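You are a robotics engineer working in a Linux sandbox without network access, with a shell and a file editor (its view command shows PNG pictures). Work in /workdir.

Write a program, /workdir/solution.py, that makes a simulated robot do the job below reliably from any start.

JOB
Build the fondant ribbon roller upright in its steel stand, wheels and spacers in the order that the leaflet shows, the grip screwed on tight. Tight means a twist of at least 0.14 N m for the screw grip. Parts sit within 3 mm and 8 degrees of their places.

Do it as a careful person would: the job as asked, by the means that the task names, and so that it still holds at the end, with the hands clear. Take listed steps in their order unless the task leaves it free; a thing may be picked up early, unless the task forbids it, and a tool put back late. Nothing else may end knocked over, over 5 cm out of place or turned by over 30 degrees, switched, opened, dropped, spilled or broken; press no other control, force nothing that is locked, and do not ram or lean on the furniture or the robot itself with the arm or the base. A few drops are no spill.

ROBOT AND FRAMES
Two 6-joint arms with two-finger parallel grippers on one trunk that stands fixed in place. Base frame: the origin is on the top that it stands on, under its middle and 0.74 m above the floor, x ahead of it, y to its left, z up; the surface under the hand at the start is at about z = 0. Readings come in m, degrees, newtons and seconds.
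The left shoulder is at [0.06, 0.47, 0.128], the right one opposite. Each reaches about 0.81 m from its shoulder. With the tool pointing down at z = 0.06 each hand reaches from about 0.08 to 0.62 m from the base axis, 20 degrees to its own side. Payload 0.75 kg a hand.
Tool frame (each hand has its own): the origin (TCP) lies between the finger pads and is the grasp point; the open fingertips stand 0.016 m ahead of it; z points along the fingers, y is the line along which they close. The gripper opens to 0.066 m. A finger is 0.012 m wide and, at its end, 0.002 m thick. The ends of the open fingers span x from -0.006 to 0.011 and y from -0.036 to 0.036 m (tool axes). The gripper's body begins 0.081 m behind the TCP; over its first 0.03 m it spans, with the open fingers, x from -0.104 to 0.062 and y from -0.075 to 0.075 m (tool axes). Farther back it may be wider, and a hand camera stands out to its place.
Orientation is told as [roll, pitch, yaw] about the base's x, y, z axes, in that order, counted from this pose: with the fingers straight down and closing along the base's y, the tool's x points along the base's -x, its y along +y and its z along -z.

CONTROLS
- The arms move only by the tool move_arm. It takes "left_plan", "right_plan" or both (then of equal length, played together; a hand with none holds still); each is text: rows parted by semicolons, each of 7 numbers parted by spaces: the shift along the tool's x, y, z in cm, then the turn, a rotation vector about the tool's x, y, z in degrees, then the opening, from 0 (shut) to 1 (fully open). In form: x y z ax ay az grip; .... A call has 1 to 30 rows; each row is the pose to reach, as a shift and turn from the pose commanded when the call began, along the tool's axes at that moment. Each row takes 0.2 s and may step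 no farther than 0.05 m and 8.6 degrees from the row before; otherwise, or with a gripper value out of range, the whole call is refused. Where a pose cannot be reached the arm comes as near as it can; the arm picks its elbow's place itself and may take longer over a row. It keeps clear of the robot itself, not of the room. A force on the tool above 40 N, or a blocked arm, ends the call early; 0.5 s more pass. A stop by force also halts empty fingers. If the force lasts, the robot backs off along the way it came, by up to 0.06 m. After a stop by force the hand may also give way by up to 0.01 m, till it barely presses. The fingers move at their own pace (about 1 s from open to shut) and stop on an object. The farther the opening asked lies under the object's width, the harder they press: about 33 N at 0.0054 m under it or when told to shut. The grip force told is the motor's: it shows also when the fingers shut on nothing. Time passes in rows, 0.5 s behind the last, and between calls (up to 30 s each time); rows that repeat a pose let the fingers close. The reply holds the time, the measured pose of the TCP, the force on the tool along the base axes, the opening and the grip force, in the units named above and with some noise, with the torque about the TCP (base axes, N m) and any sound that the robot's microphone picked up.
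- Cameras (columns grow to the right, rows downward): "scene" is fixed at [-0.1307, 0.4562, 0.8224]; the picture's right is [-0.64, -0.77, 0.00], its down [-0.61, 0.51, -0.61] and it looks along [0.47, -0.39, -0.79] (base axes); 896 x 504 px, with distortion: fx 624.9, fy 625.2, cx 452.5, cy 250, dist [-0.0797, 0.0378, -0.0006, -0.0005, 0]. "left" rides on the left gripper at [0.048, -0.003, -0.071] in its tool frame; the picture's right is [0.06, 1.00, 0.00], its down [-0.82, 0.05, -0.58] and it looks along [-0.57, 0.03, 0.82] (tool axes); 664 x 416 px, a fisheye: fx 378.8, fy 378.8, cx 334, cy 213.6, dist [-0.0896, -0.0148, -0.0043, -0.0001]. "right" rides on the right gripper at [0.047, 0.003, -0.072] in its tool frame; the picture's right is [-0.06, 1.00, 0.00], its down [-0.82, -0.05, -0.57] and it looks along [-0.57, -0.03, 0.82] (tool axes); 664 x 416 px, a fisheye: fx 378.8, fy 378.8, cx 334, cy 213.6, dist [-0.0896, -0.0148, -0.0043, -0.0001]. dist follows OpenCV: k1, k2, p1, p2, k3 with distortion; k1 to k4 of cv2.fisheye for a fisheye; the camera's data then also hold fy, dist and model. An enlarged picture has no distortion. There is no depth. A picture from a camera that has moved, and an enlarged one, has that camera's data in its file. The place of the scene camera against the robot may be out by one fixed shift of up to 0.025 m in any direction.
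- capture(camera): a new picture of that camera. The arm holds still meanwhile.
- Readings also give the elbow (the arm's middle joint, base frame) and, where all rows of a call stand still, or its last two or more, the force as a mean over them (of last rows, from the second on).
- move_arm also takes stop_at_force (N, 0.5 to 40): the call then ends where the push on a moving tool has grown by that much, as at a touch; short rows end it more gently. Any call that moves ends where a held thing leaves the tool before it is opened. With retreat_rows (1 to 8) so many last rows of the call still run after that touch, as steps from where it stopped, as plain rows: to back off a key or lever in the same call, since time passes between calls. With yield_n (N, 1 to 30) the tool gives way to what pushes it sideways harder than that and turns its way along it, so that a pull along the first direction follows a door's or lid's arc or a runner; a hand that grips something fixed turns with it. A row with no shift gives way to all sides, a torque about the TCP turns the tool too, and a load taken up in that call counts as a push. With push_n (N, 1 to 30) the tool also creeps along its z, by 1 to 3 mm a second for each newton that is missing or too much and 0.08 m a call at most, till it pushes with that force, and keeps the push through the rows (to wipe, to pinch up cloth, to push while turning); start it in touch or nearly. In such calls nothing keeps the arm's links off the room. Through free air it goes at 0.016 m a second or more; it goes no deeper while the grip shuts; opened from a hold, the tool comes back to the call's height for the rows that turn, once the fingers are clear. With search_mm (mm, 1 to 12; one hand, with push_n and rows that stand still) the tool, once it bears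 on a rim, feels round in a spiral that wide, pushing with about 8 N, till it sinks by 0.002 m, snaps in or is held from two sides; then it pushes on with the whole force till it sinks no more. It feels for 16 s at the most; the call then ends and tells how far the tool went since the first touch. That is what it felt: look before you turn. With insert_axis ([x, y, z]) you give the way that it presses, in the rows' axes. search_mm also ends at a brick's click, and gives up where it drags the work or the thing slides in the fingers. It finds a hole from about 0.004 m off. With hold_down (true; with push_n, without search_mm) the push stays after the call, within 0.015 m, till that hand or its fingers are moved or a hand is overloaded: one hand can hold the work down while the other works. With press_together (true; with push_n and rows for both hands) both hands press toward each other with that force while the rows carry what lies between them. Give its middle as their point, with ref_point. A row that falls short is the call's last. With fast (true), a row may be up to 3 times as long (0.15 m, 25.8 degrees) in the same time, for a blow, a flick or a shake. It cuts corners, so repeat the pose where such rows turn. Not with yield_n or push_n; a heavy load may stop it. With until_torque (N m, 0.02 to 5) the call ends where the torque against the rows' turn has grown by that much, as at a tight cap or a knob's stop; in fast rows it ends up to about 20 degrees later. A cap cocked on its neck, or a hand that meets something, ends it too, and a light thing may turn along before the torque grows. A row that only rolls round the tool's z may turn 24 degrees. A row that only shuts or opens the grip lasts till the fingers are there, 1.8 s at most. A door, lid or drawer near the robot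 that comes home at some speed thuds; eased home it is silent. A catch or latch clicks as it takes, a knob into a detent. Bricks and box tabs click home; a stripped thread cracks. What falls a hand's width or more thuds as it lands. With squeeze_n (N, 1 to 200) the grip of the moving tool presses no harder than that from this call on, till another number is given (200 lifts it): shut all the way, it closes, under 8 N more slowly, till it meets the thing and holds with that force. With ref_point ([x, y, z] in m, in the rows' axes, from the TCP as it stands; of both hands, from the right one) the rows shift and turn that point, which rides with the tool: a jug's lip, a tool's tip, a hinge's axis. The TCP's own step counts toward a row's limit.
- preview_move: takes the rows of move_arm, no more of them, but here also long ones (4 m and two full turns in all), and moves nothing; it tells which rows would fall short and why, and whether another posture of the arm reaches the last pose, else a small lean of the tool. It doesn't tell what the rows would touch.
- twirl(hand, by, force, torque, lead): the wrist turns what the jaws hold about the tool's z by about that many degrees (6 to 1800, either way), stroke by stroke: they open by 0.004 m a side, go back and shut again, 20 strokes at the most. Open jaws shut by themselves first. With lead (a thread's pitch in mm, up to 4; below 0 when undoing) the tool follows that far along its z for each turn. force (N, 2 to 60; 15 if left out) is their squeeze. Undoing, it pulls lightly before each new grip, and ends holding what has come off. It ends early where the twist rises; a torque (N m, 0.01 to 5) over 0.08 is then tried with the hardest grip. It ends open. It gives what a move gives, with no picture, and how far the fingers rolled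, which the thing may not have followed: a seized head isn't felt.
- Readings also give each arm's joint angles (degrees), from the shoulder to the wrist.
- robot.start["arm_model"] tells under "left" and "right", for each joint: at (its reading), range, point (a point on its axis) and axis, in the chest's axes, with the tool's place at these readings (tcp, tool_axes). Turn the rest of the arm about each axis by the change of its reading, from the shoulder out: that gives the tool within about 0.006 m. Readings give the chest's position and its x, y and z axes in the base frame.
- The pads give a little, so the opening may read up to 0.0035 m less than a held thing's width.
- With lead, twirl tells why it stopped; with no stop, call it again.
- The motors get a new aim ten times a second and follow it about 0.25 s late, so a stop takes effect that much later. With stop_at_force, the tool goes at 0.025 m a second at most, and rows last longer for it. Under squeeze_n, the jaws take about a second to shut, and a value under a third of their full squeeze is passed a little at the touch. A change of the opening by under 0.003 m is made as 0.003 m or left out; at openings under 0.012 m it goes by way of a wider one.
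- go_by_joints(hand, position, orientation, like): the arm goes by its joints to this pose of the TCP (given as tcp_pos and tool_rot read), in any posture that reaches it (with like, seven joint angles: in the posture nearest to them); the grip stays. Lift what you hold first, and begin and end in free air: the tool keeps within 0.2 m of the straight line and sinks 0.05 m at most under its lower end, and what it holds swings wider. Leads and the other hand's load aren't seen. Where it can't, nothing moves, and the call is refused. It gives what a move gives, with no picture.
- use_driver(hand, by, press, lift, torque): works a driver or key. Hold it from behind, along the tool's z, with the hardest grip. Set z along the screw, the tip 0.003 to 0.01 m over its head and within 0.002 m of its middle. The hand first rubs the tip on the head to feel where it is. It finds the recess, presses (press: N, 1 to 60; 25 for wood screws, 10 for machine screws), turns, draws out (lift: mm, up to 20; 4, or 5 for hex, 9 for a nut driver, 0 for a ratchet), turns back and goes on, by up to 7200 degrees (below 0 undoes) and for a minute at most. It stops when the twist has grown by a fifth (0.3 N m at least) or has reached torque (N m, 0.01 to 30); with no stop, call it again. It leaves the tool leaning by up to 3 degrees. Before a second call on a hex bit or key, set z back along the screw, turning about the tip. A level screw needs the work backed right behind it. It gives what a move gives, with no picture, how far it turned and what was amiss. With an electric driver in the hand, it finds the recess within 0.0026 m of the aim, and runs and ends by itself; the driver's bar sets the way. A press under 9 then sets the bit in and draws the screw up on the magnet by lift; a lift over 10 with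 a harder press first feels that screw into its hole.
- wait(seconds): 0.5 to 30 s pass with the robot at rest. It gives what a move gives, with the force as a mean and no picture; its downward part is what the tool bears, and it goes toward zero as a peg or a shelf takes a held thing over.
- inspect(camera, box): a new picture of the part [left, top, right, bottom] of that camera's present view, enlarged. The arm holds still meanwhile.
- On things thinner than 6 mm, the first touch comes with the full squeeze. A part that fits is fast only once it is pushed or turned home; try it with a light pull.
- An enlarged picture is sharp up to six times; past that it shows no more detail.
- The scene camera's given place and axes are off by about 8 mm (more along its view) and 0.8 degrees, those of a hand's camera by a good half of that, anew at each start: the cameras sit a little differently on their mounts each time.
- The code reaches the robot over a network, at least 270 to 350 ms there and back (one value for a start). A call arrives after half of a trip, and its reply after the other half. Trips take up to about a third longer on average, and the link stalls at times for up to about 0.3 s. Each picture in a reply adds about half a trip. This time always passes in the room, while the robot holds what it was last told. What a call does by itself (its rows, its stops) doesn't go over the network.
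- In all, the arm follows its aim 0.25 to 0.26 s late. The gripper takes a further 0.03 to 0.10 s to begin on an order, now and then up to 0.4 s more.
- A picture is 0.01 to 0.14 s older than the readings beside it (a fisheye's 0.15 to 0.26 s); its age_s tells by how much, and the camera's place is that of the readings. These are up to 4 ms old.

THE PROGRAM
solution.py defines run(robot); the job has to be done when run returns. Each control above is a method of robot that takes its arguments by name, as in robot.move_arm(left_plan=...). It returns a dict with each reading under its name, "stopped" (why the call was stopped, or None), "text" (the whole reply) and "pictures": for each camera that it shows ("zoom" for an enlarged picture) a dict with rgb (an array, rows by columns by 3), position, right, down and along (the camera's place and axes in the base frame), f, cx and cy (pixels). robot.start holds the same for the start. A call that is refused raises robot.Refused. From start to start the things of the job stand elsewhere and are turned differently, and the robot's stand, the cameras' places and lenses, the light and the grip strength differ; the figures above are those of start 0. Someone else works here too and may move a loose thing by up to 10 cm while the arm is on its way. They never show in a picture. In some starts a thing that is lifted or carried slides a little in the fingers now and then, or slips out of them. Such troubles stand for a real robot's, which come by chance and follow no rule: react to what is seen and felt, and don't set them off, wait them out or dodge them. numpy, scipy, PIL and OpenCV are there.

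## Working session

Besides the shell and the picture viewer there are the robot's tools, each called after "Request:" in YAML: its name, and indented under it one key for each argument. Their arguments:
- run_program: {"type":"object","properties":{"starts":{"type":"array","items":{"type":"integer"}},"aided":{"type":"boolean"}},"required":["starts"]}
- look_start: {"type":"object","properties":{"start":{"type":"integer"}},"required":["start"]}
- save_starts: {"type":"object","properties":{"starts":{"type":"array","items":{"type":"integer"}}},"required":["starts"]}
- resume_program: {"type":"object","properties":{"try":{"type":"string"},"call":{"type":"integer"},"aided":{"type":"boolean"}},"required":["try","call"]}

Start 0 reads:
t: 0.0
left_tcp_pos: [0.339, 0.2457, 0.226]
left_tool_rot: [0.4, 0.4, 0.0]
left_contact_force: [0.7, -0.3, 1.0]
left_torque: [0.04, 0.02, -0.04]
left_finger_gap: 0.066
left_grip_force: 0.1
left_joint angles: [38.8, 0.1, 0.0, 90.3, -0.1, 90.1, 38.8]
left_elbow: [0.107, 0.432, 0.428]
right_tcp_pos: [0.3476, -0.0696, 0.2241]
right_tool_rot: [-0.7, 0.4, 0.1]
right_contact_force: [0.4, 0.4, -0.2]
right_torque: [-0.02, 0.0, -0.02]
right_finger_gap: 0.066
right_grip_force: 0.0
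right_joint angles: [54.3, 30.4, 0.0, 46.6, 0.0, 103.8, 54.2]
right_elbow: [0.179, -0.3048, 0.3571]
chest position: [-0.0001, -0.0, 0.1279]
chest axes: [[1.0, 0.0004, 0.0], [-0.0004, 1.0, 0.0], [0.0, 0.0, 1.0]]
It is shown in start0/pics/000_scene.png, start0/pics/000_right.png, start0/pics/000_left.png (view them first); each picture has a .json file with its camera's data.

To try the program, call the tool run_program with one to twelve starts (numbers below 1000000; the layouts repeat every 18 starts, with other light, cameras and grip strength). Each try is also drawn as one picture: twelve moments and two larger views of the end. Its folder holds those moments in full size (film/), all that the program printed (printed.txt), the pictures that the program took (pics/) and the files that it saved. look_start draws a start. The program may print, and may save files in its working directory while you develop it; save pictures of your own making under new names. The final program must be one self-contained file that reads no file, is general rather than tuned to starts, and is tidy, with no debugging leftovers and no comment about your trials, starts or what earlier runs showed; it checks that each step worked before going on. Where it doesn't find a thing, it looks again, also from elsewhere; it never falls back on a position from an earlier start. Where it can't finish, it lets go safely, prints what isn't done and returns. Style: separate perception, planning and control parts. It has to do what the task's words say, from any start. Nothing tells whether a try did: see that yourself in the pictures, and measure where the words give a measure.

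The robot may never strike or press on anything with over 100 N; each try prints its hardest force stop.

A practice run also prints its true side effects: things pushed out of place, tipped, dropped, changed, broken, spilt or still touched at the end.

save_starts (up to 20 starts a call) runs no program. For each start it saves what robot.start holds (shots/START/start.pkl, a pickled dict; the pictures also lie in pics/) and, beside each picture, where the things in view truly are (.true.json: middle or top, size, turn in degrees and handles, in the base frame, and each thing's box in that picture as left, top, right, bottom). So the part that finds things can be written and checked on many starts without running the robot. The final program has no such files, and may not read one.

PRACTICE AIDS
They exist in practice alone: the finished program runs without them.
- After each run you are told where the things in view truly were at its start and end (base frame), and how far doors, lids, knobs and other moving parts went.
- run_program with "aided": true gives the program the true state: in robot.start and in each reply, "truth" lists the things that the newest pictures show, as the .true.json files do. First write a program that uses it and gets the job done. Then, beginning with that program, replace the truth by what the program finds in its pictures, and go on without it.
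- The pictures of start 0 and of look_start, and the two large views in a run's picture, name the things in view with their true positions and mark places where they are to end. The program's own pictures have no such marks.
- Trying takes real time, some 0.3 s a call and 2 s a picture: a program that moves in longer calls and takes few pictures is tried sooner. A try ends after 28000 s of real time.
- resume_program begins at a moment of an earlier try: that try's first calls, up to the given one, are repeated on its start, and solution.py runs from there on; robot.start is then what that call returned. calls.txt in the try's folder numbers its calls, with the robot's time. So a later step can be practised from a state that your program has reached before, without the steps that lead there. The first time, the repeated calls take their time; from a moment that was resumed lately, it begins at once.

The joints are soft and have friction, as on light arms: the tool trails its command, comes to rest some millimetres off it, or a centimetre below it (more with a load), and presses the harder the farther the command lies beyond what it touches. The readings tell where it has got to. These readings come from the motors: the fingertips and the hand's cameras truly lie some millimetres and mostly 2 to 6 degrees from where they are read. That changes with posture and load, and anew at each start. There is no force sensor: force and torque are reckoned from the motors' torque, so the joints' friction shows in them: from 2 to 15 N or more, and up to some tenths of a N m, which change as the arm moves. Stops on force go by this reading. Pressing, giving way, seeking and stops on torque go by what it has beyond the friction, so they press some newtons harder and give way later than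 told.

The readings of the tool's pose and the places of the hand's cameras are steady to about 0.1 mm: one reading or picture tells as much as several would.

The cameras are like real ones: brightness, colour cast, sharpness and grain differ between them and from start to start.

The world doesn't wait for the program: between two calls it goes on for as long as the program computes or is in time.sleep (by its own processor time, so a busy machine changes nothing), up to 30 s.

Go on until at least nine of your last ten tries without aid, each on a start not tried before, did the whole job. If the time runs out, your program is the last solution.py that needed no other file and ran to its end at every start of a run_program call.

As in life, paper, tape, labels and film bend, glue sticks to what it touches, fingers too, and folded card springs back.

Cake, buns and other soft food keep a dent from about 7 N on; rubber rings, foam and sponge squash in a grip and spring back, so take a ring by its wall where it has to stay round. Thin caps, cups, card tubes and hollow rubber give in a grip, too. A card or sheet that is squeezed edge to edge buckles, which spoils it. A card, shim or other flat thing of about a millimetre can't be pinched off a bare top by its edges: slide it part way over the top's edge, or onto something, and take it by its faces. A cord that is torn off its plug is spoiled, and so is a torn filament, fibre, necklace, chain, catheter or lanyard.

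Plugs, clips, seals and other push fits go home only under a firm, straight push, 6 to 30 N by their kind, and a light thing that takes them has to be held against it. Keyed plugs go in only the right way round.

```bash
cd /workdir; ls -laR . | head -50; cat start0/pics/*.json; nproc; free -g; python3 -c "import cv2, scipy, numpy; print(cv2.__version__, scipy.__version__, numpy.__version__)"; pip list 2>/dev/null
```

```text
.:
total 16
drwxr-xr-x  4 agent agent 4096 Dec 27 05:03 .
drwxr-xr-x 22 root  root  4096 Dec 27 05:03 ..
drwxr-xr-x  2 agent agent 4096 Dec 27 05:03 pics
drwxr-xr-x  3 agent agent 4096 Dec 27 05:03 start0

./pics:
total 8
drwxr-xr-x 2 agent agent 4096 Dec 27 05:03 .
drwxr-xr-x 4 agent agent 4096 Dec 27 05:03 ..

./start0:
total 12
drwxr-xr-x 3 agent agent 4096 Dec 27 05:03 .
drwxr-xr-x 4 agent agent 4096 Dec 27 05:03 ..
drwxr-xr-x 2 agent agent 4096 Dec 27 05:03 pics

./start0/pics:
total 1396
drwxr-xr-x 2 agent agent   4096 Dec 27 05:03 .
drwxr-xr-x 3 agent agent   4096 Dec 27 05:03 ..
-rw-r--r-- 1 agent agent    277 Jan  1  1970 000_left.json
-rw-r--r-- 1 agent agent 398261 Jan  1  1970 000_left.png
-rw-r--r-- 1 agent agent    280 Jan  1  1970 000_right.json
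-rw-r--r-- 1 agent agent 355908 Jan  1  1970 000_right.png
-rw-r--r-- 1 agent agent    279 Jan  1  1970 000_scene.json
-rw-r--r-- 1 agent agent 648544 Jan  1  1970 000_scene.png
{"position": [0.2915, 0.2436, 0.2962], "right": [-0.0592, 0.9983, 0.0081], "down": [0.8207, 0.0439, 0.5697], "along": [0.5683, 0.0403, -0.8218], "f": 378.8, "cx": 334.0, "cy": 213.6, "fy": 378.8, "dist": [-0.0896, -0.0148, -0.0043, -0.0001], "model": "fisheye", "age_s": 0.197}{"position": [0.3012, -0.0656, 0.2964], "right": [0.0587, 0.9982, -0.0116], "down": [0.8215, -0.0417, 0.5687], "along": [0.5672, -0.0429, -0.8225], "f": 378.8, "cx": 334.0, "cy": 213.6, "fy": 378.8, "dist": [-0.0896, -0.0148, -0.0043, -0.0001], "model": "fisheye", "age_s": 0.197}{"position": [-0.1307, 0.4562, 0.8224], "right": [-0.6416, -0.7671, 0.0], "down": [-0.6065, 0.5073, -0.6122], "along": [0.4696, -0.3928, -0.7907], "f": 624.9, "cx": 452.5, "cy": 250.0, "fy": 625.2, "dist": [-0.0797, 0.0378, -0.0006, -0.0005, 0], "model": "radial", "age_s": 0.08}2
               total        used        free      shared  buff/cache   available
Mem:               3           0           3           0           0           3
Swap:              0           0           0
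4.12.0 1.16.1 2.3.5
```

View /workdir/start0/pics/000_scene.png

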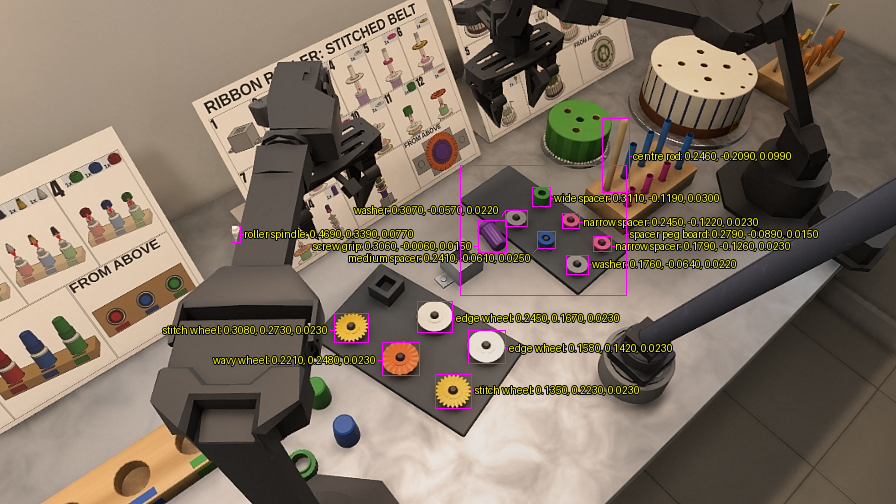

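View /workdir/start0/pics/000_right.png

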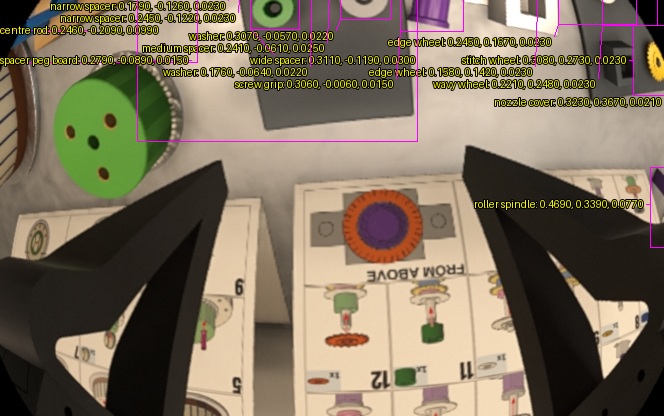

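View /workdir/start0/pics/000_left.png

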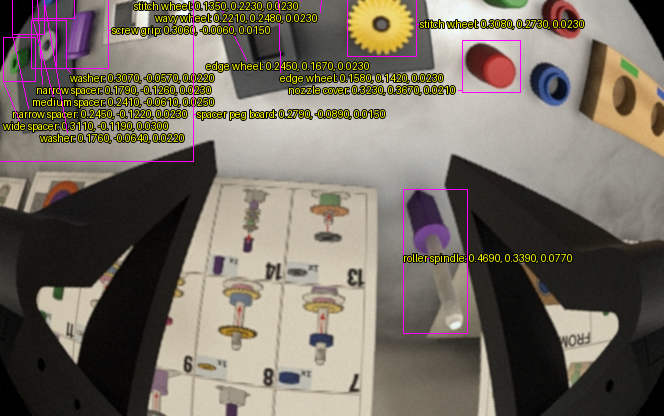

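Request:
save_starts:
  starts: [0,1,2,3,4,5,6,7,8,9,10,11,12,13,14,15,16,17]

```text
shots/0: start.pkl, pics/000_scene.true.json, pics/000_right.true.json, pics/000_left.true.json
shots/1: start.pkl, pics/000_scene.true.json, pics/000_right.true.json, pics/000_left.true.json
shots/2: start.pkl, pics/000_scene.true.json, pics/000_right.true.json, pics/000_left.true.json
shots/3: start.pkl, pics/000_scene.true.json, pics/000_right.true.json, pics/000_left.true.json
shots/4: start.pkl, pics/000_scene.true.json, pics/000_right.true.json, pics/000_left.true.json
shots/5: start.pkl, pics/000_scene.true.json, pics/000_right.true.json, pics/000_left.true.json
shots/6: start.pkl, pics/000_scene.true.json, pics/000_right.true.json, pics/000_left.true.json
shots/7: start.pkl, pics/000_scene.true.json, pics/000_right.true.json, pics/000_left.true.json
shots/8: start.pkl, pics/000_scene.true.json, pics/000_right.true.json, pics/000_left.true.json
shots/9: start.pkl, pics/000_scene.true.json, pics/000_right.true.json, pics/000_left.true.json
shots/10: start.pkl, pics/000_scene.true.json, pics/000_right.true.json, pics/000_left.true.json
shots/11: start.pkl, pics/000_scene.true.json, pics/000_right.true.json, pics/000_left.true.json
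shots/12: start.pkl, pics/000_scene.true.json, pics/000_right.true.json, pics/000_left.true.json
shots/13: start.pkl, pics/000_scene.true.json, pics/000_right.true.json, pics/000_left.true.json
shots/14: start.pkl, pics/000_scene.true.json, pics/000_right.true.json, pics/000_left.true.json
shots/15: start.pkl, pics/000_scene.true.json, pics/000_right.true.json, pics/000_left.true.json
shots/16: start.pkl, pics/000_scene.true.json, pics/000_right.true.json, pics/000_left.true.json
shots/17: start.pkl, pics/000_scene.true.json, pics/000_right.true.json, pics/000_left.true.json
```

```bash
cd /workdir; ls -R shots/0; cat shots/0/pics/000_scene.true.json; echo; python3 -c "
import pickle
d=pickle.load(open('shots/0/start.pkl','rb'))
for k,v in d.items():
    if k=='pictures':
        for c,p in v.items(): print(c,{a:(b.shape if a=='rgb' else b) for a,b in p.items()})
    else: print(k,':',v)
"
```

```text
shots/0:
pics
start.pkl

shots/0/pics:
000_left.json
000_left.png
000_left.true.json
000_right.json
000_right.png
000_right.true.json
000_scene.json
000_scene.png
000_scene.true.json
{"time_s": 0.0, "things": [{"name": "roller spindle", "centre": [0.469, 0.339, 0.077], "size": [0.032, 0.032, 0.154], "yaw": 161.0, "tilt": 0, "foot_top_z": [0.0, 0.154], "box": [231, 225, 240, 242]}, {"name": "washer", "centre": [0.307, -0.057, 0.022], "size": [0.034, 0.034, 0.004], "yaw": -87.0, "tilt": 0, "foot_top_z": [0.02, 0.024], "box": [505, 210, 527, 226]}, {"name": "edge wheel", "centre": [0.245, 0.167, 0.023], "size": [0.052, 0.052, 0.006], "yaw": -74.0, "tilt": 0, "foot_top_z": [0.02, 0.026], "box": [417, 301, 452, 332]}, {"name": "narrow spacer", "centre": [0.179, -0.126, 0.023], "size": [0.028, 0.028, 0.005], "yaw": -87.0, "tilt": 0, "foot_top_z": [0.02, 0.025], "box": [593, 236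, 611, 251]}, {"name": "stitch wheel", "centre": [0.135, 0.223, 0.023], "size": [0.049, 0.049, 0.006], "yaw": -74.0, "tilt": 0, "foot_top_z": [0.02, 0.026], "box": [435, 374, 471, 408]}, {"name": "medium spacer", "centre": [0.241, -0.061, 0.025], "size": [0.028, 0.028, 0.01], "yaw": -87.0, "tilt": 0, "foot_top_z": [0.02, 0.03], "box": [537, 231, 555, 248]}, {"name": "stitch wheel", "centre": [0.308, 0.273, 0.023], "size": [0.049, 0.049, 0.006], "yaw": -74.0, "tilt": 0, "foot_top_z": [0.02, 0.026], "box": [334, 313, 368, 342]}, {"name": "narrow spacer", "centre": [0.245, -0.122, 0.023], "size": [0.028, 0.028, 0.005], "yaw": -87.0, "tilt": 0, "foot_top_z": [0.02, 0.025], "box": [562, 213, 579, 228]}, {"name": "edge wheel", "centre": [0.158, 0.142, 0.023], "size": [0.052, 0.052, 0.006], "yaw": -74.0, "tilt": 0, "foot_top_z": [0.02, 0.026], "box": [468, 330, 505, 363]}, {"name": "wide spacer", "centre": [0.311, -0.119, 0.03], "size": [0.028, 0.028, 0.019], "yaw": -87.0, "tilt": 0, "foot_top_z": [0.02, 0.039], "box": [532, 187, 550, 206]}, {"name": "wavy wheel", "centre": [0.221, 0.248, 0.023], "size": [0.052, 0.052, 0.006], "yaw": -74.0, "tilt": 0, "foot_top_z": [0.02, 0.026], "box": [382, 342, 419, 375]}, {"name": "washer", "centre": [0.176, -0.064, 0.022], "size": [0.034, 0.034, 0.004], "yaw": -87.0, "tilt": 0, "foot_top_z": [0.02, 0.024], "box": [566, 255, 588, 274]}, {"name": "screw grip", "centre": [0.306, -0.006, 0.015], "size": [0.032, 0.032, 0.048], "yaw": -103.0, "tilt": 93, "foot_top_z": [-0.009, 0.039], "box": [478, 220, 506, 252]}, {"name": "centre rod", "centre": [0.246, -0.209, 0.099], "size": [0.012, 0.012, 0.187], "yaw": 90.0, "tilt": 0, "foot_top_z": [0.005, 0.192], "box": [602, 118, 629, 192]}, {"name": "spacer peg board", "centre": [0.279, -0.089, 0.015],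 "size": [0.125, 0.27, 0.03], "yaw": -87.0, "tilt": 0, "foot_top_z": [0.0, 0.03], "box": [460, 165, 626, 295]}, {"name": "nozzle cover", "centre": [0.323, 0.367, 0.021], "size": [0.034, 0.034, 0.042], "yaw": 90.0, "tilt": 0, "foot_top_z": [0.0, 0.042]}]}
stopped : None
text : t: 0.0
left_tcp_pos: [0.339, 0.2457, 0.226]
left_tool_rot: [0.4, 0.4, 0.0]
left_contact_force: [0.7, -0.3, 1.0]
left_torque: [0.04, 0.02, -0.04]
left_finger_gap: 0.066
left_grip_force: 0.1
left_joint angles: [38.8, 0.1, 0.0, 90.3, -0.1, 90.1, 38.8]
left_elbow: [0.107, 0.432, 0.428]
right_tcp_pos: [0.3476, -0.0696, 0.2241]
right_tool_rot: [-0.7, 0.4, 0.1]
right_contact_force: [0.4, 0.4, -0.2]
right_torque: [-0.02, 0.0, -0.02]
right_finger_gap: 0.066
right_grip_force: 0.0
right_joint angles: [54.3, 30.4, 0.0, 46.6, 0.0, 103.8, 54.2]
right_elbow: [0.179, -0.3048, 0.3571]
chest position: [-0.0001, -0.0, 0.1279]
chest axes: [[1.0, 0.0004, 0.0], [-0.0004, 1.0, 0.0], [0.0, 0.0, 1.0]]
t : 0.0
left_tcp_pos : [0.339, 0.2457, 0.226]
left_tool_rot : [0.4, 0.4, 0.0]
left_contact_force : [0.7, -0.3, 1.0]
left_torque : [0.04, 0.02, -0.04]
left_finger_gap : 0.066
left_grip_force : 0.1
left_joint angles : [38.8, 0.1, 0.0, 90.3, -0.1, 90.1, 38.8]
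left_elbow : [0.107, 0.432, 0.428]
right_tcp_pos : [0.3476, -0.0696, 0.2241]
right_tool_rot : [-0.7, 0.4, 0.1]
right_contact_force : [0.4, 0.4, -0.2]
right_torque : [-0.02, 0.0, -0.02]
right_finger_gap : 0.066
right_grip_force : 0.0
right_joint angles : [54.3, 30.4, 0.0, 46.6, 0.0, 103.8, 54.2]
right_elbow : [0.179, -0.3048, 0.3571]
chest position : [-0.0001, -0.0, 0.1279]
chest axes : [[1.0, 0.0004, 0.0], [-0.0004, 1.0, 0.0], [0.0, 0.0, 1.0]]
scene {'position': array([-0.1307,  0.4562,  0.8224]), 'right': array([-0.6416, -0.7671,  0.    ]), 'down': array([-0.6065,  0.5073, -0.6122]), 'along': array([ 0.4696, -0.3928, -0.7907]), 'f': 624.9, 'cx': 452.5, 'cy': 250.0, 'fy': 625.2, 'dist': array([-0.0797,  0.0378, -0.0006, -0.0005,  0.    ]), 'model': 'radial', 'age_s': 0.08, 'rgb': (504, 896, 3)}
right {'position': array([ 0.3012, -0.0656,  0.2964]), 'right': array([ 0.0587,  0.9982, -0.0116]), 'down': array([ 0.8215, -0.0417,  0.5687]), 'along': array([ 0.5672, -0.0429, -0.8225]), 'f': 378.8, 'cx': 334.0, 'cy': 213.6, 'fy': 378.8, 'dist': array([-0.0896, -0.0148, -0.0043, -0.0001]), 'model': 'fisheye', 'age_s': 0.197, 'rgb': (416, 664, 3)}
left {'position': array([0.2915, 0.2436, 0.2962]), 'right': array([-0.0592,  0.9983,  0.0081]), 'down': array([0.8207, 0.0439, 0.5697]), 'along': array([ 0.5683,  0.0403, -0.8218]), 'f': 378.8, 'cx': 334.0, 'cy': 213.6, 'fy': 378.8, 'dist': array([-0.0896, -0.0148, -0.0043, -0.0001]), 'model': 'fisheye', 'age_s': 0.197, 'rgb': (416, 664, 3)}
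arm_model : {'left': {'at': [38.84, 0.11, 0.0, 90.33, -0.06, 90.13, 38.8], 'range': [[-175.0, 175.0], [-104.0, 70.0], [0.0, 0.0], [2.0, 178.0], [-175.0, 175.0], [-105.0, 126.0], [-175.0, 175.0]], 'point': [[0.06, 0.47, -0.048], [0.06, 0.47, 0.0], [0.06, 0.47, 0.0], [0.1068, 0.4323, 0.2999], [0.2626, 0.3069, 0.2984], [0.3405, 0.2442, 0.2976], [0.3397, 0.2449, 0.1929]], 'axis': [[0.0, 0.0, -1.0], [0.6272, 0.7789, 0.0], [0.0, 0.0, 0.0], [0.6272, 0.7789, 0.0], [-0.7789, 0.6272, 0.0076], [0.6272, 0.7789, 0.0011], [0.007, -0.007, 1.0]], 'slides': [False, False, False, False, False, False, False], 'tcp': [0.3392, 0.2456, 0.0979], 'tool_axes': [[-1.0, 0.0, 0.0062], [0.0, 1.0, 0.007], [-0.0062, 0.007, -1.0]]}, 'right': {'at': [54.32, 30.43, 0.0, 46.61, -0.01, 103.78, 54.19], 'range': [[-175.0, 175.0], [-104.0, 70.0], [0.0, 0.0], [2.0, 178.0], [-175.0, 175.0], [-105.0, 126.0], [-175.0, 175.0]], 'point': [[0.06, -0.47, -0.048], [0.06, -0.47, 0.0], [0.06, -0.47, 0.0], [0.1786, -0.3049, 0.2285], [0.2922, -0.1465, 0.2734], [0.3491, -0.0674, 0.2958], [0.3482, -0.0686, 0.1911]], 'axis': [[0.0, 0.0, 1.0], [-0.8123, 0.5832, 0.0], [0.0, 0.0, 0.0], [-0.8123, 0.5832, 0.0], [0.5684, 0.7916, 0.2242], [-0.8123, 0.5832, -0.0001], [-0.0083, -0.0118, -0.9999]], 'slides': [False, False, False, False, False, False, False], 'tcp': [0.3475, -0.0697, 0.0961], 'tool_axes': [[-1.0, -0.0014, 0.0076], [-0.0015, 0.9999, -0.0118], [-0.0075, -0.0118, -0.9999]]}}
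```

View /workdir/shots/0/pics/000_scene.png

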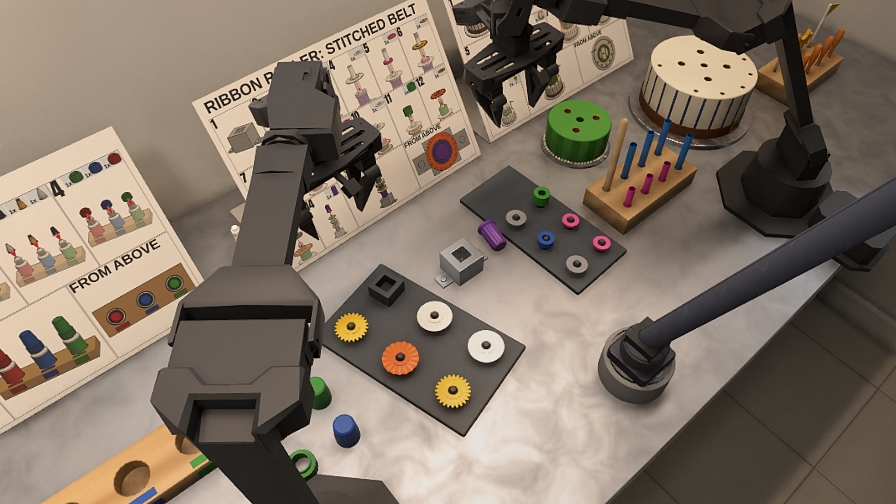

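```bash
cd /workdir; python3 -c "
import json,glob
for s in range(18):
    things={}
    for c in ['scene','left','right']:
        d=json.load(open(f'shots/{s}/pics/000_{c}.true.json'))
        for t in d['things']:
            things[(t['name'],tuple(t['centre']))]=t
    print('--- start',s)
    for k,t in sorted(things.items()):
        print('  ',t['name'],t['centre'],t['size'],t['yaw'],t['tilt'],t['foot_top_z'], {a:b for a,b in t.items() if a not in ('name','centre','size','yaw','tilt','foot_top_z','box')} or '')
" > truths.txt; head -120 truths.txt
python3 -c "
from PIL import Image
for k in range(5):
    im=Image.new('RGB',(896*2,504*2))
    for i in range(4):
        s=k*4+i
        if s<18: im.paste(Image.open(f'shots/{s}/pics/000_scene.png'),((i%2)*896,(i//2)*504))
    im.save(f'/tmp/m{k}.png')
"
```

```text
--- start 0
   centre rod [0.246, -0.209, 0.099] [0.012, 0.012, 0.187] 90.0 0 [0.005, 0.192] 
   edge wheel [0.158, 0.142, 0.023] [0.052, 0.052, 0.006] -74.0 0 [0.02, 0.026] 
   edge wheel [0.245, 0.167, 0.023] [0.052, 0.052, 0.006] -74.0 0 [0.02, 0.026] 
   medium spacer [0.241, -0.061, 0.025] [0.028, 0.028, 0.01] -87.0 0 [0.02, 0.03] 
   narrow spacer [0.179, -0.126, 0.023] [0.028, 0.028, 0.005] -87.0 0 [0.02, 0.025] 
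   narrow spacer [0.245, -0.122, 0.023] [0.028, 0.028, 0.005] -87.0 0 [0.02, 0.025] 
   nozzle cover [0.323, 0.367, 0.021] [0.034, 0.034, 0.042] 90.0 0 [0.0, 0.042] 
   roller spindle [0.469, 0.339, 0.077] [0.032, 0.032, 0.154] 161.0 0 [0.0, 0.154] 
   screw grip [0.306, -0.006, 0.015] [0.032, 0.032, 0.048] -103.0 93 [-0.009, 0.039] 
   spacer peg board [0.279, -0.089, 0.015] [0.125, 0.27, 0.03] -87.0 0 [0.0, 0.03] 
   stitch wheel [0.135, 0.223, 0.023] [0.049, 0.049, 0.006] -74.0 0 [0.02, 0.026] 
   stitch wheel [0.308, 0.273, 0.023] [0.049, 0.049, 0.006] -74.0 0 [0.02, 0.026] 
   washer [0.176, -0.064, 0.022] [0.034, 0.034, 0.004] -87.0 0 [0.02, 0.024] 
   washer [0.307, -0.057, 0.022] [0.034, 0.034, 0.004] -87.0 0 [0.02, 0.024] 
   wavy wheel [0.221, 0.248, 0.023] [0.052, 0.052, 0.006] -74.0 0 [0.02, 0.026] 
   wide spacer [0.311, -0.119, 0.03] [0.028, 0.028, 0.019] -87.0 0 [0.02, 0.039] 
--- start 1
   centre rod [0.296, -0.209, 0.099] [0.012, 0.012, 0.187] 90.0 0 [0.005, 0.192] 
   edge wheel [0.184, 0.18, 0.023] [0.052, 0.052, 0.006] -84.0 0 [0.02, 0.026] 
   edge wheel [0.274, 0.188, 0.023] [0.052, 0.052, 0.006] -84.0 0 [0.02, 0.026] 
   medium spacer [0.343, -0.048, 0.025] [0.028, 0.028, 0.01] -88.0 0 [0.02, 0.03] 
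   narrow spacer [0.28, -0.112, 0.023] [0.028, 0.028, 0.005] -88.0 0 [0.02, 0.025] 
   narrow spacer [0.346, -0.11, 0.023] [0.028, 0.028, 0.005] -88.0 0 [0.02, 0.025] 
   nozzle cover [0.303, 0.367, 0.021] [0.034, 0.034, 0.042] 90.0 0 [0.0, 0.042] 
   nozzle cover [0.373, 0.367, 0.021] [0.034, 0.034, 0.042] 90.0 0 [0.0, 0.042] 
   roller spindle [0.118, 0.201, 0.077] [0.032, 0.032, 0.154] -136.0 0 [0.0, 0.154] 
   screw grip [0.494, 0.074, 0.015] [0.032, 0.032, 0.048] 29.0 94 [-0.006, 0.035] 
   stitch wheel [0.176, 0.263, 0.023] [0.049, 0.049, 0.006] -84.0 0 [0.02, 0.026] 
   stitch wheel [0.355, 0.281, 0.023] [0.049, 0.049, 0.006] -84.0 0 [0.02, 0.026] 
   washer [0.277, -0.05, 0.022] [0.034, 0.034, 0.004] -88.0 0 [0.02, 0.024] 
   washer [0.409, -0.045, 0.022] [0.034, 0.034, 0.004] -88.0 0 [0.02, 0.024] 
   wavy wheel [0.266, 0.272, 0.023] [0.052, 0.052, 0.006] -84.0 0 [0.02, 0.026] 
   wide spacer [0.411, -0.107, 0.03] [0.028, 0.028, 0.019] -88.0 0 [0.02, 0.039] 
--- start 2
   centre rod [0.296, -0.209, 0.099] [0.012, 0.012, 0.187] 90.0 0 [0.005, 0.192] 
   edge wheel [0.293, 0.185, 0.023] [0.052, 0.052, 0.006] -86.0 0 [0.02, 0.026] 
   edge wheel [0.383, 0.192, 0.023] [0.052, 0.052, 0.006] -86.0 0 [0.02, 0.026] 
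   medium spacer [0.305, -0.023, 0.025] [0.028, 0.028, 0.01] -93.0 0 [0.02, 0.03] 
   narrow spacer [0.236, -0.081, 0.023] [0.028, 0.028, 0.005] -93.0 0 [0.02, 0.025] 
   narrow spacer [0.302, -0.085, 0.023] [0.028, 0.028, 0.005] -93.0 0 [0.02, 0.025] 
   roller spindle [0.196, 0.143, 0.077] [0.032, 0.032, 0.154] -33.0 0 [0.0, 0.154] 
   screw grip [0.447, 0.034, 0.015] [0.032, 0.032, 0.048] 124.0 93 [-0.009, 0.039] 
   short dowel straw [0.25, -0.209, 0.049] [0.012, 0.012, 0.058] 90.0 0 [0.02, 0.078] 
   spacer peg board [0.34, -0.056, 0.015] [0.125, 0.27, 0.03] -93.0 0 [0.0, 0.03] 
   stitch wheel [0.287, 0.269, 0.023] [0.049, 0.049, 0.006] -86.0 0 [0.02, 0.026] 
   stitch wheel [0.466, 0.282, 0.023] [0.049, 0.049, 0.006] -86.0 0 [0.02, 0.026] 
   washer [0.24, -0.019, 0.022] [0.034, 0.034, 0.004] -93.0 0 [0.02, 0.024] 
   washer [0.371, -0.027, 0.022] [0.034, 0.034, 0.004] -93.0 0 [0.02, 0.024] 
   wavy wheel [0.377, 0.275, 0.023] [0.052, 0.052, 0.006] -86.0 0 [0.02, 0.026] 
   wide spacer [0.368, -0.089, 0.03] [0.028, 0.028, 0.019] -93.0 0 [0.02, 0.039] 
--- start 3
   centre rod [0.296, -0.209, 0.099] [0.012, 0.012, 0.187] 90.0 0 [0.005, 0.192] 
   edge wheel [0.279, 0.162, 0.023] [0.052, 0.052, 0.006] -77.0 0 [0.02, 0.026] 
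   edge wheel [0.367, 0.182, 0.023] [0.052, 0.052, 0.006] -77.0 0 [0.02, 0.026] 
   long dowel straw [0.296, -0.255, 0.067] [0.012, 0.012, 0.094] 90.0 0 [0.02, 0.115] 
   medium spacer [0.199, -0.05, 0.025] [0.028, 0.028, 0.01] -90.0 0 [0.02, 0.03] 
   narrow spacer [0.133, -0.112, 0.023] [0.028, 0.028, 0.005] -90.0 0 [0.02, 0.025] 
   narrow spacer [0.199, -0.112, 0.023] [0.028, 0.028, 0.005] -90.0 0 [0.02, 0.025] 
   roller spindle [0.185, 0.041, 0.077] [0.032, 0.032, 0.154] 27.0 0 [0.0, 0.154] 
   screw grip [0.338, -0.161, 0.019] [0.032, 0.032, 0.048] -42.0 108 [-0.01, 0.047] 
   short dowel straw [0.25, -0.209, 0.049] [0.012, 0.012, 0.058] 90.0 0 [0.02, 0.078] 
   stitch wheel [0.26, 0.244, 0.023] [0.049, 0.049, 0.006] -77.0 0 [0.02, 0.026] 
   stitch wheel [0.435, 0.285, 0.023] [0.049, 0.049, 0.006] -77.0 0 [0.02, 0.026] 
   washer [0.133, -0.05, 0.022] [0.034, 0.034, 0.004] -90.0 0 [0.02, 0.024] 
   washer [0.265, -0.05, 0.022] [0.034, 0.034, 0.004] -90.0 0 [0.02, 0.024] 
   wavy wheel [0.347, 0.264, 0.023] [0.052, 0.052, 0.006] -77.0 0 [0.02, 0.026] 
   wide spacer [0.265, -0.112, 0.03] [0.028, 0.028, 0.019] -90.0 0 [0.02, 0.039] 
--- start 4
   centre rod [0.296, -0.159, 0.099] [0.012, 0.012, 0.187] 90.0 0 [0.005, 0.192] 
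   edge wheel [0.272, 0.24, 0.023] [0.052, 0.052, 0.006] -95.0 0 [0.02, 0.026] 
   edge wheel [0.362, 0.233, 0.023] [0.052, 0.052, 0.006] -95.0 0 [0.02, 0.026] 
   medium spacer [0.232, 0.004, 0.025] [0.028, 0.028, 0.01] -84.0 0 [0.02, 0.03] 
   narrow spacer [0.173, -0.064, 0.023] [0.028, 0.028, 0.005] -84.0 0 [0.02, 0.025] 
   narrow spacer [0.238, -0.057, 0.023] [0.028, 0.028, 0.005] -84.0 0 [0.02, 0.025] 
   roller spindle [0.411, 0.125, 0.077] [0.032, 0.032, 0.154] -84.0 0 [0.0, 0.154] 
   screw grip [0.502, 0.057, 0.015] [0.032, 0.032, 0.048] 111.0 93 [-0.005, 0.034] 
   short dowel straw [0.25, -0.159, 0.049] [0.012, 0.012, 0.058] 90.0 0 [0.02, 0.078] 
   stitch wheel [0.279, 0.324, 0.023] [0.049, 0.049, 0.006] -95.0 0 [0.02, 0.026] 
   stitch wheel [0.458, 0.309, 0.023] [0.049, 0.049, 0.006] -95.0 0 [0.02, 0.026] 
   washer [0.166, -0.002, 0.022] [0.034, 0.034, 0.004] -84.0 0 [0.02, 0.024] 
   washer [0.298, 0.011, 0.022] [0.034, 0.034, 0.004] -84.0 0 [0.02, 0.024] 
   wavy wheel [0.369, 0.317, 0.023] [0.052, 0.052, 0.006] -95.0 0 [0.02, 0.026] 
   wheel peg board [0.365, 0.275, 0.018] [0.165, 0.27, 0.036] -95.0 0 [0.0, 0.036] 
   wide spacer [0.304, -0.05, 0.03] [0.028, 0.028, 0.019] -84.0 0 [0.02, 0.039] 
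--- start 5
   centre rod [0.296, -0.209, 0.099] [0.012, 0.012, 0.187] 90.0 0 [0.005, 0.192] 
   edge wheel [0.267, 0.179, 0.023] [0.052, 0.052, 0.006] -90.0 0 [0.02, 0.026] 
   edge wheel [0.357, 0.179, 0.023] [0.052, 0.052, 0.006] -90.0 0 [0.02, 0.026] 
   medium spacer [0.257, -0.039, 0.025] [0.028, 0.028, 0.01] -74.0 0 [0.02, 0.03] 
   narrow spacer [0.21, -0.116, 0.023] [0.028, 0.028, 0.005] -74.0 0 [0.02, 0.025] 
   narrow spacer [0.274, -0.098, 0.023] [0.028, 0.028, 0.005] -74.0 0 [0.02, 0.025] 
   roller spindle [0.172, 0.276, 0.077] [0.032, 0.032, 0.154] -5.0 0 [0.0, 0.154] 
   screw grip [0.305, 0.093, 0.015] [0.032, 0.032, 0.048] 157.0 94 [-0.006, 0.035] 
   short dowel straw [0.25, -0.209, 0.049] [0.012, 0.012, 0.058] 90.0 0 [0.02, 0.078] 
   spacer peg board [0.3, -0.059, 0.015] [0.125, 0.27, 0.03] -74.0 0 [0.0, 0.03] 
   stitch wheel [0.266, 0.263, 0.023] [0.049, 0.049, 0.006] -90.0 0 [0.02, 0.026] 
   stitch wheel [0.446, 0.264, 0.023] [0.049, 0.049, 0.006] -90.0 0 [0.02, 0.026] 
   washer [0.194, -0.056, 0.022] [0.034, 0.034, 0.004] -74.0 0 [0.02, 0.024] 
   washer [0.321, -0.021, 0.022] [0.034, 0.034, 0.004] -74.0 0 [0.02, 0.024] 
   wavy wheel [0.356, 0.263, 0.023] [0.052, 0.052, 0.006] -90.0 0 [0.02, 0.026] 
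   wide spacer [0.337, -0.08, 0.03] [0.028, 0.028, 0.019] -74.0 0 [0.02, 0.039] 
--- start 6
   cake leaflet [0.582, -0.32, 0.133] [0.42, 0.193, 0.265] -90.0 0 [0.0, 0.265] 
   edge wheel [0.226, 0.245, 0.023] [0.052, 0.052, 0.006] -89.0 0 [0.02, 0.026] 
   edge wheel [0.316, 0.247, 0.023] [0.052, 0.052, 0.006] -89.0 0 [0.02, 0.026] 
   long dowel straw [0.246, -0.297, 0.067] [0.012, 0.012, 0.094] 90.0 0 [0.02, 0.115] 
   medium spacer [0.177, -0.014, 0.025] [0.028, 0.028, 0.01] -85.0 0 [0.02, 0.03] 
   narrow spacer [0.117, -0.082, 0.023] [0.028, 0.028, 0.005] -85.0 0 [0.02, 0.025] 
   narrow spacer [0.183, -0.076, 0.023] [0.028, 0.028, 0.005] -85.0 0 [0.02, 0.025] 
   pinstriped tier [0.308, -0.49, 0.054] [0.244, 0.244, 0.107] -90.0 0 [0.0, 0.107] 
   roller spindle [0.433, 0.098, 0.016] [0.032, 0.032, 0.154] -174.0 90 [-0.003, 0.035] 
   screw grip [0.359, 0.141, 0.015] [0.032, 0.032, 0.048] 137.0 93 [-0.003, 0.032] 
   stitch wheel [0.224, 0.329, 0.023] [0.049, 0.049, 0.006] -89.0 0 [0.02, 0.026] 
   stitch wheel [0.404, 0.333, 0.023] [0.049, 0.049, 0.006] -89.0 0 [0.02, 0.026] 
   washer [0.111, -0.02, 0.022] [0.034, 0.034, 0.004] -85.0 0 [0.02, 0.024] 
   washer [0.243, -0.008, 0.022] [0.034, 0.034, 0.004] -85.0 0 [0.02, 0.024] 
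   wavy wheel [0.314, 0.331, 0.023] [0.052, 0.052, 0.006] -89.0 0 [0.02, 0.026] 
   wide spacer [0.248, -0.07, 0.03] [0.028, 0.028, 0.019] -85.0 0 [0.02, 0.039] 
--- start 7
```

View /tmp/m0.png

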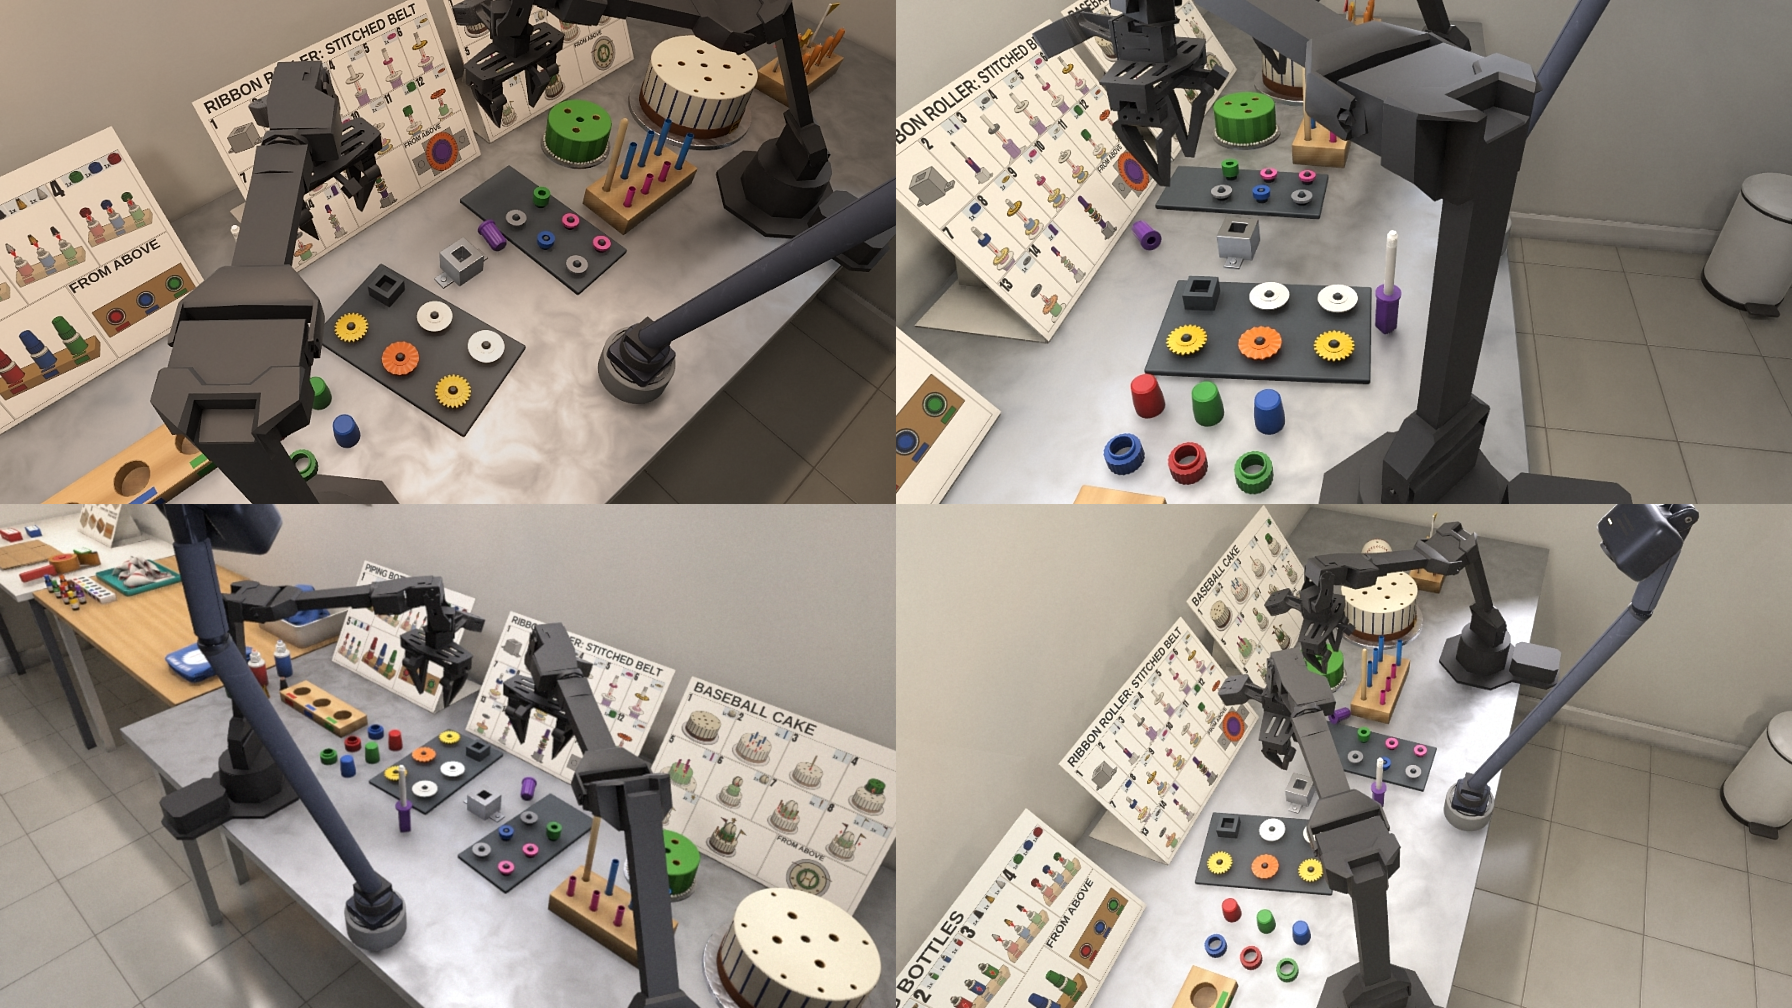

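View /tmp/m1.png

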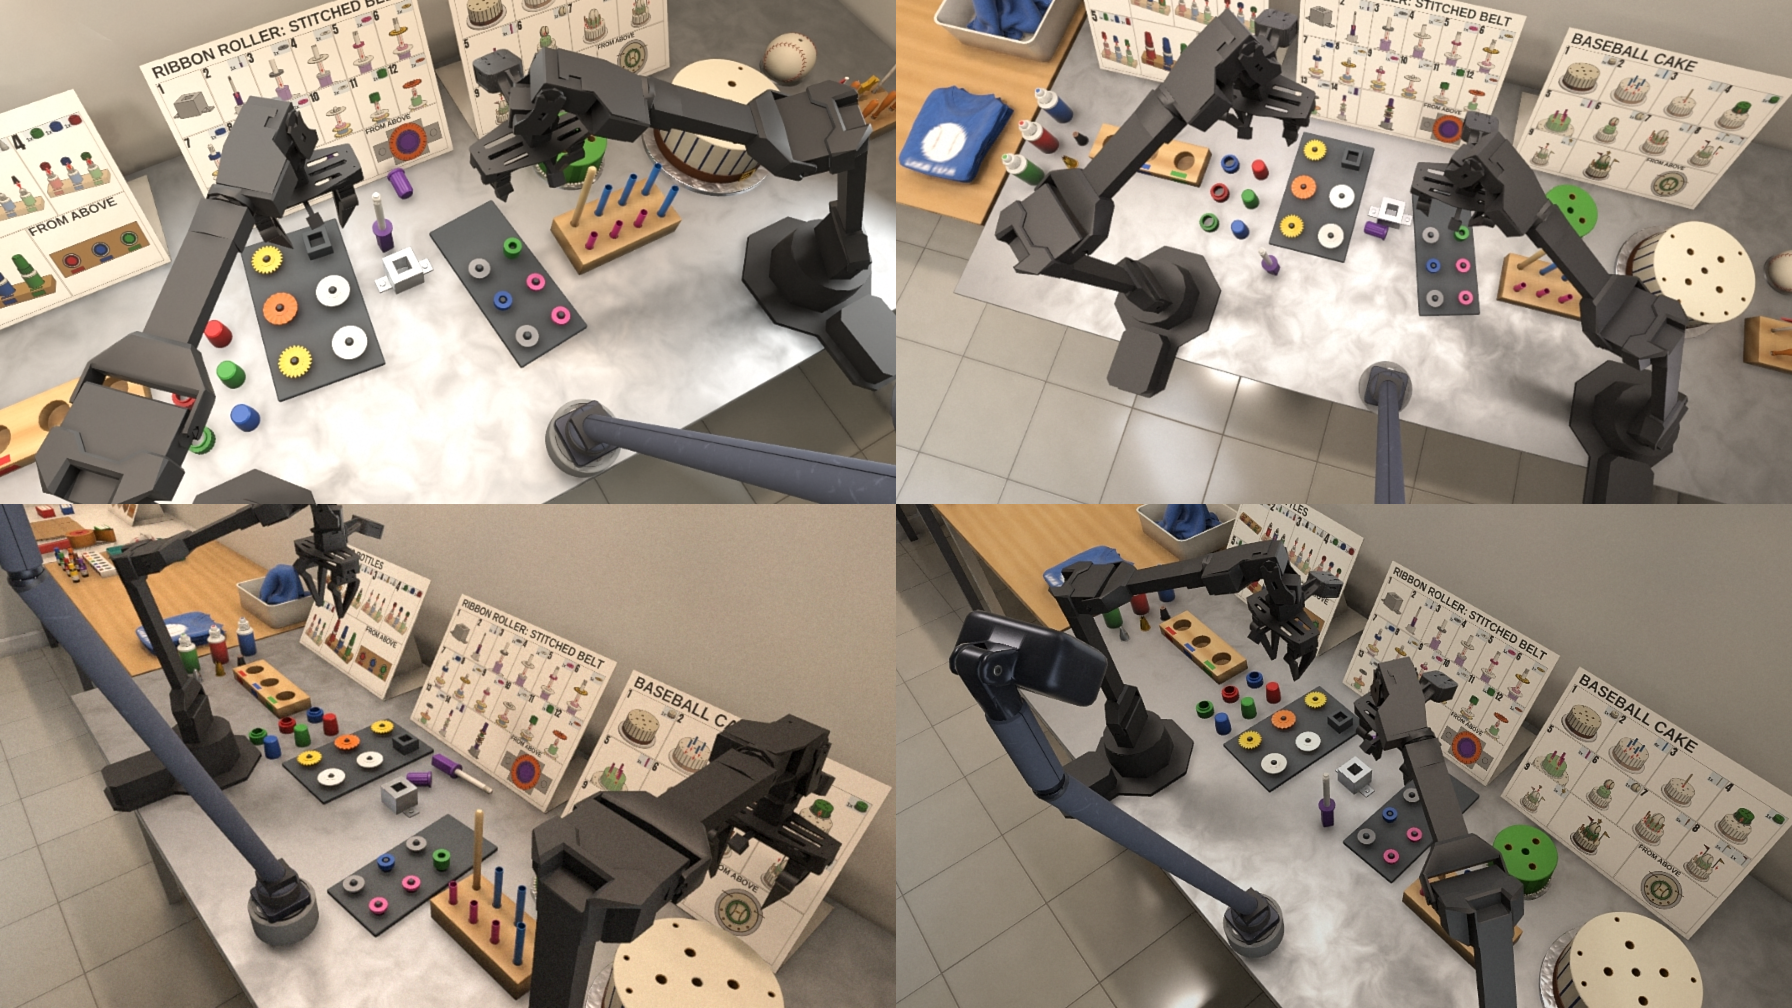

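```bash
cd /workdir; grep -E "start|spindle|screw grip|stand|board|leaflet" truths.txt; awk '{$1=$1};1' truths.txt | grep -v start | sed 's/ \[.*//' | sort | uniq -c
```

```text
--- start 0
   roller spindle [0.469, 0.339, 0.077] [0.032, 0.032, 0.154] 161.0 0 [0.0, 0.154] 
   screw grip [0.306, -0.006, 0.015] [0.032, 0.032, 0.048] -103.0 93 [-0.009, 0.039] 
   spacer peg board [0.279, -0.089, 0.015] [0.125, 0.27, 0.03] -87.0 0 [0.0, 0.03] 
--- start 1
   roller spindle [0.118, 0.201, 0.077] [0.032, 0.032, 0.154] -136.0 0 [0.0, 0.154] 
   screw grip [0.494, 0.074, 0.015] [0.032, 0.032, 0.048] 29.0 94 [-0.006, 0.035] 
--- start 2
   roller spindle [0.196, 0.143, 0.077] [0.032, 0.032, 0.154] -33.0 0 [0.0, 0.154] 
   screw grip [0.447, 0.034, 0.015] [0.032, 0.032, 0.048] 124.0 93 [-0.009, 0.039] 
   spacer peg board [0.34, -0.056, 0.015] [0.125, 0.27, 0.03] -93.0 0 [0.0, 0.03] 
--- start 3
   roller spindle [0.185, 0.041, 0.077] [0.032, 0.032, 0.154] 27.0 0 [0.0, 0.154] 
   screw grip [0.338, -0.161, 0.019] [0.032, 0.032, 0.048] -42.0 108 [-0.01, 0.047] 
--- start 4
   roller spindle [0.411, 0.125, 0.077] [0.032, 0.032, 0.154] -84.0 0 [0.0, 0.154] 
   screw grip [0.502, 0.057, 0.015] [0.032, 0.032, 0.048] 111.0 93 [-0.005, 0.034] 
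   wheel peg board [0.365, 0.275, 0.018] [0.165, 0.27, 0.036] -95.0 0 [0.0, 0.036] 
--- start 5
   roller spindle [0.172, 0.276, 0.077] [0.032, 0.032, 0.154] -5.0 0 [0.0, 0.154] 
   screw grip [0.305, 0.093, 0.015] [0.032, 0.032, 0.048] 157.0 94 [-0.006, 0.035] 
   spacer peg board [0.3, -0.059, 0.015] [0.125, 0.27, 0.03] -74.0 0 [0.0, 0.03] 
--- start 6
   cake leaflet [0.582, -0.32, 0.133] [0.42, 0.193, 0.265] -90.0 0 [0.0, 0.265] 
   roller spindle [0.433, 0.098, 0.016] [0.032, 0.032, 0.154] -174.0 90 [-0.003, 0.035] 
   screw grip [0.359, 0.141, 0.015] [0.032, 0.032, 0.048] 137.0 93 [-0.003, 0.032] 
--- start 7
   roller spindle [0.24, 0.082, 0.077] [0.032, 0.032, 0.154] -28.0 0 [0.0, 0.154] 
   screw grip [0.45, 0.153, 0.015] [0.032, 0.032, 0.048] 66.0 94 [-0.006, 0.035] 
--- start 8
   roller spindle [-0.037, 0.19, 0.018] [0.032, 0.032, 0.154] -30.0 85 [-0.005, 0.041] 
   screw grip [0.385, -0.186, 0.015] [0.032, 0.032, 0.048] -113.0 93 [-0.005, 0.035] 
   wheel peg board [0.237, 0.169, 0.018] [0.165, 0.27, 0.036] -91.0 0 [0.0, 0.036] 
--- start 9
   cake leaflet [0.582, -0.32, 0.133] [0.42, 0.193, 0.265] -90.0 0 [0.0, 0.265] 
   roller spindle [0.365, 0.149, 0.077] [0.032, 0.032, 0.154] -97.0 0 [0.0, 0.154] 
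   screw grip [0.123, 0.11, 0.015] [0.032, 0.032, 0.048] -129.0 93 [-0.005, 0.034] 
--- start 10
   roller spindle [0.349, 0.086, 0.077] [0.032, 0.032, 0.154] 38.0 0 [0.0, 0.154] 
   screw grip [0.211, 0.159, 0.015] [0.032, 0.032, 0.048] 95.0 93 [-0.005, 0.035] 
   wheel peg board [0.304, 0.293, 0.018] [0.165, 0.27, 0.036] -86.0 0 [0.0, 0.036] 
--- start 11
   roller spindle [0.279, -0.092, 0.077] [0.032, 0.032, 0.154] -77.0 0 [0.0, 0.154] 
   screw grip [0.182, -0.275, 0.015] [0.032, 0.032, 0.048] -162.0 93 [-0.005, 0.034] 
   wheel peg board [0.357, 0.037, 0.018] [0.165, 0.27, 0.036] -86.0 0 [0.0, 0.036] 
--- start 12
   roller spindle [0.428, 0.024, 0.087] [0.032, 0.032, 0.154] -158.0 0 [0.01, 0.164] 
   screw grip [0.432, -0.085, 0.015] [0.032, 0.032, 0.048] -155.0 93 [-0.008, 0.038] 
   wheel peg board [0.308, 0.103, 0.018] [0.165, 0.27, 0.036] -96.0 0 [0.0, 0.036] 
--- start 13
   roller spindle [0.433, 0.104, 0.087] [0.032, 0.032, 0.154] 11.0 0 [0.01, 0.164] 
   screw grip [0.135, -0.252, 0.015] [0.032, 0.032, 0.048] 164.0 93 [-0.005, 0.035] 
   wheel peg board [0.31, 0.133, 0.018] [0.165, 0.27, 0.036] -96.0 0 [0.0, 0.036] 
--- start 14
   roller spindle [0.295, 0.175, 0.077] [0.032, 0.032, 0.154] -150.0 0 [0.0, 0.154] 
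   screw grip [0.16, 0.013, 0.015] [0.032, 0.032, 0.048] -136.0 93 [-0.003, 0.033] 
   spacer peg board [0.364, -0.015, 0.015] [0.125, 0.27, 0.03] -81.0 0 [0.0, 0.03] 
--- start 15
   roller spindle [0.194, -0.004, 0.077] [0.032, 0.032, 0.154] 97.0 0 [0.0, 0.154] 
   screw grip [0.348, -0.227, 0.015] [0.032, 0.032, 0.048] -115.0 93 [-0.005, 0.035] 
--- start 16
   roller spindle [0.507, 0.141, 0.077] [0.032, 0.032, 0.154] 1.0 0 [0.0, 0.154] 
   screw grip [0.449, 0.097, 0.015] [0.032, 0.032, 0.048] 136.0 93 [-0.005, 0.034] 
--- start 17
   roller spindle [0.393, 0.032, 0.077] [0.032, 0.032, 0.154] 64.0 0 [0.0, 0.154] 
   screw grip [0.231, 0.09, 0.015] [0.032, 0.032, 0.048] -154.0 93 [-0.005, 0.034] 
   wheel peg board [0.307, 0.234, 0.018] [0.165, 0.27, 0.036] -96.0 0 [0.0, 0.036] 
      2 cake leaflet
     15 centre rod
     36 edge wheel
      1 grass tier
     11 long dowel straw
     18 medium spacer
     36 narrow spacer
      5 nozzle cover
      3 pinstriped tier
     18 roller spindle
     18 screw grip
      6 short dowel straw
      4 spacer peg board
     36 stitch wheel
     36 washer
     18 wavy wheel
      7 wheel peg board
     18 wide spacer
```

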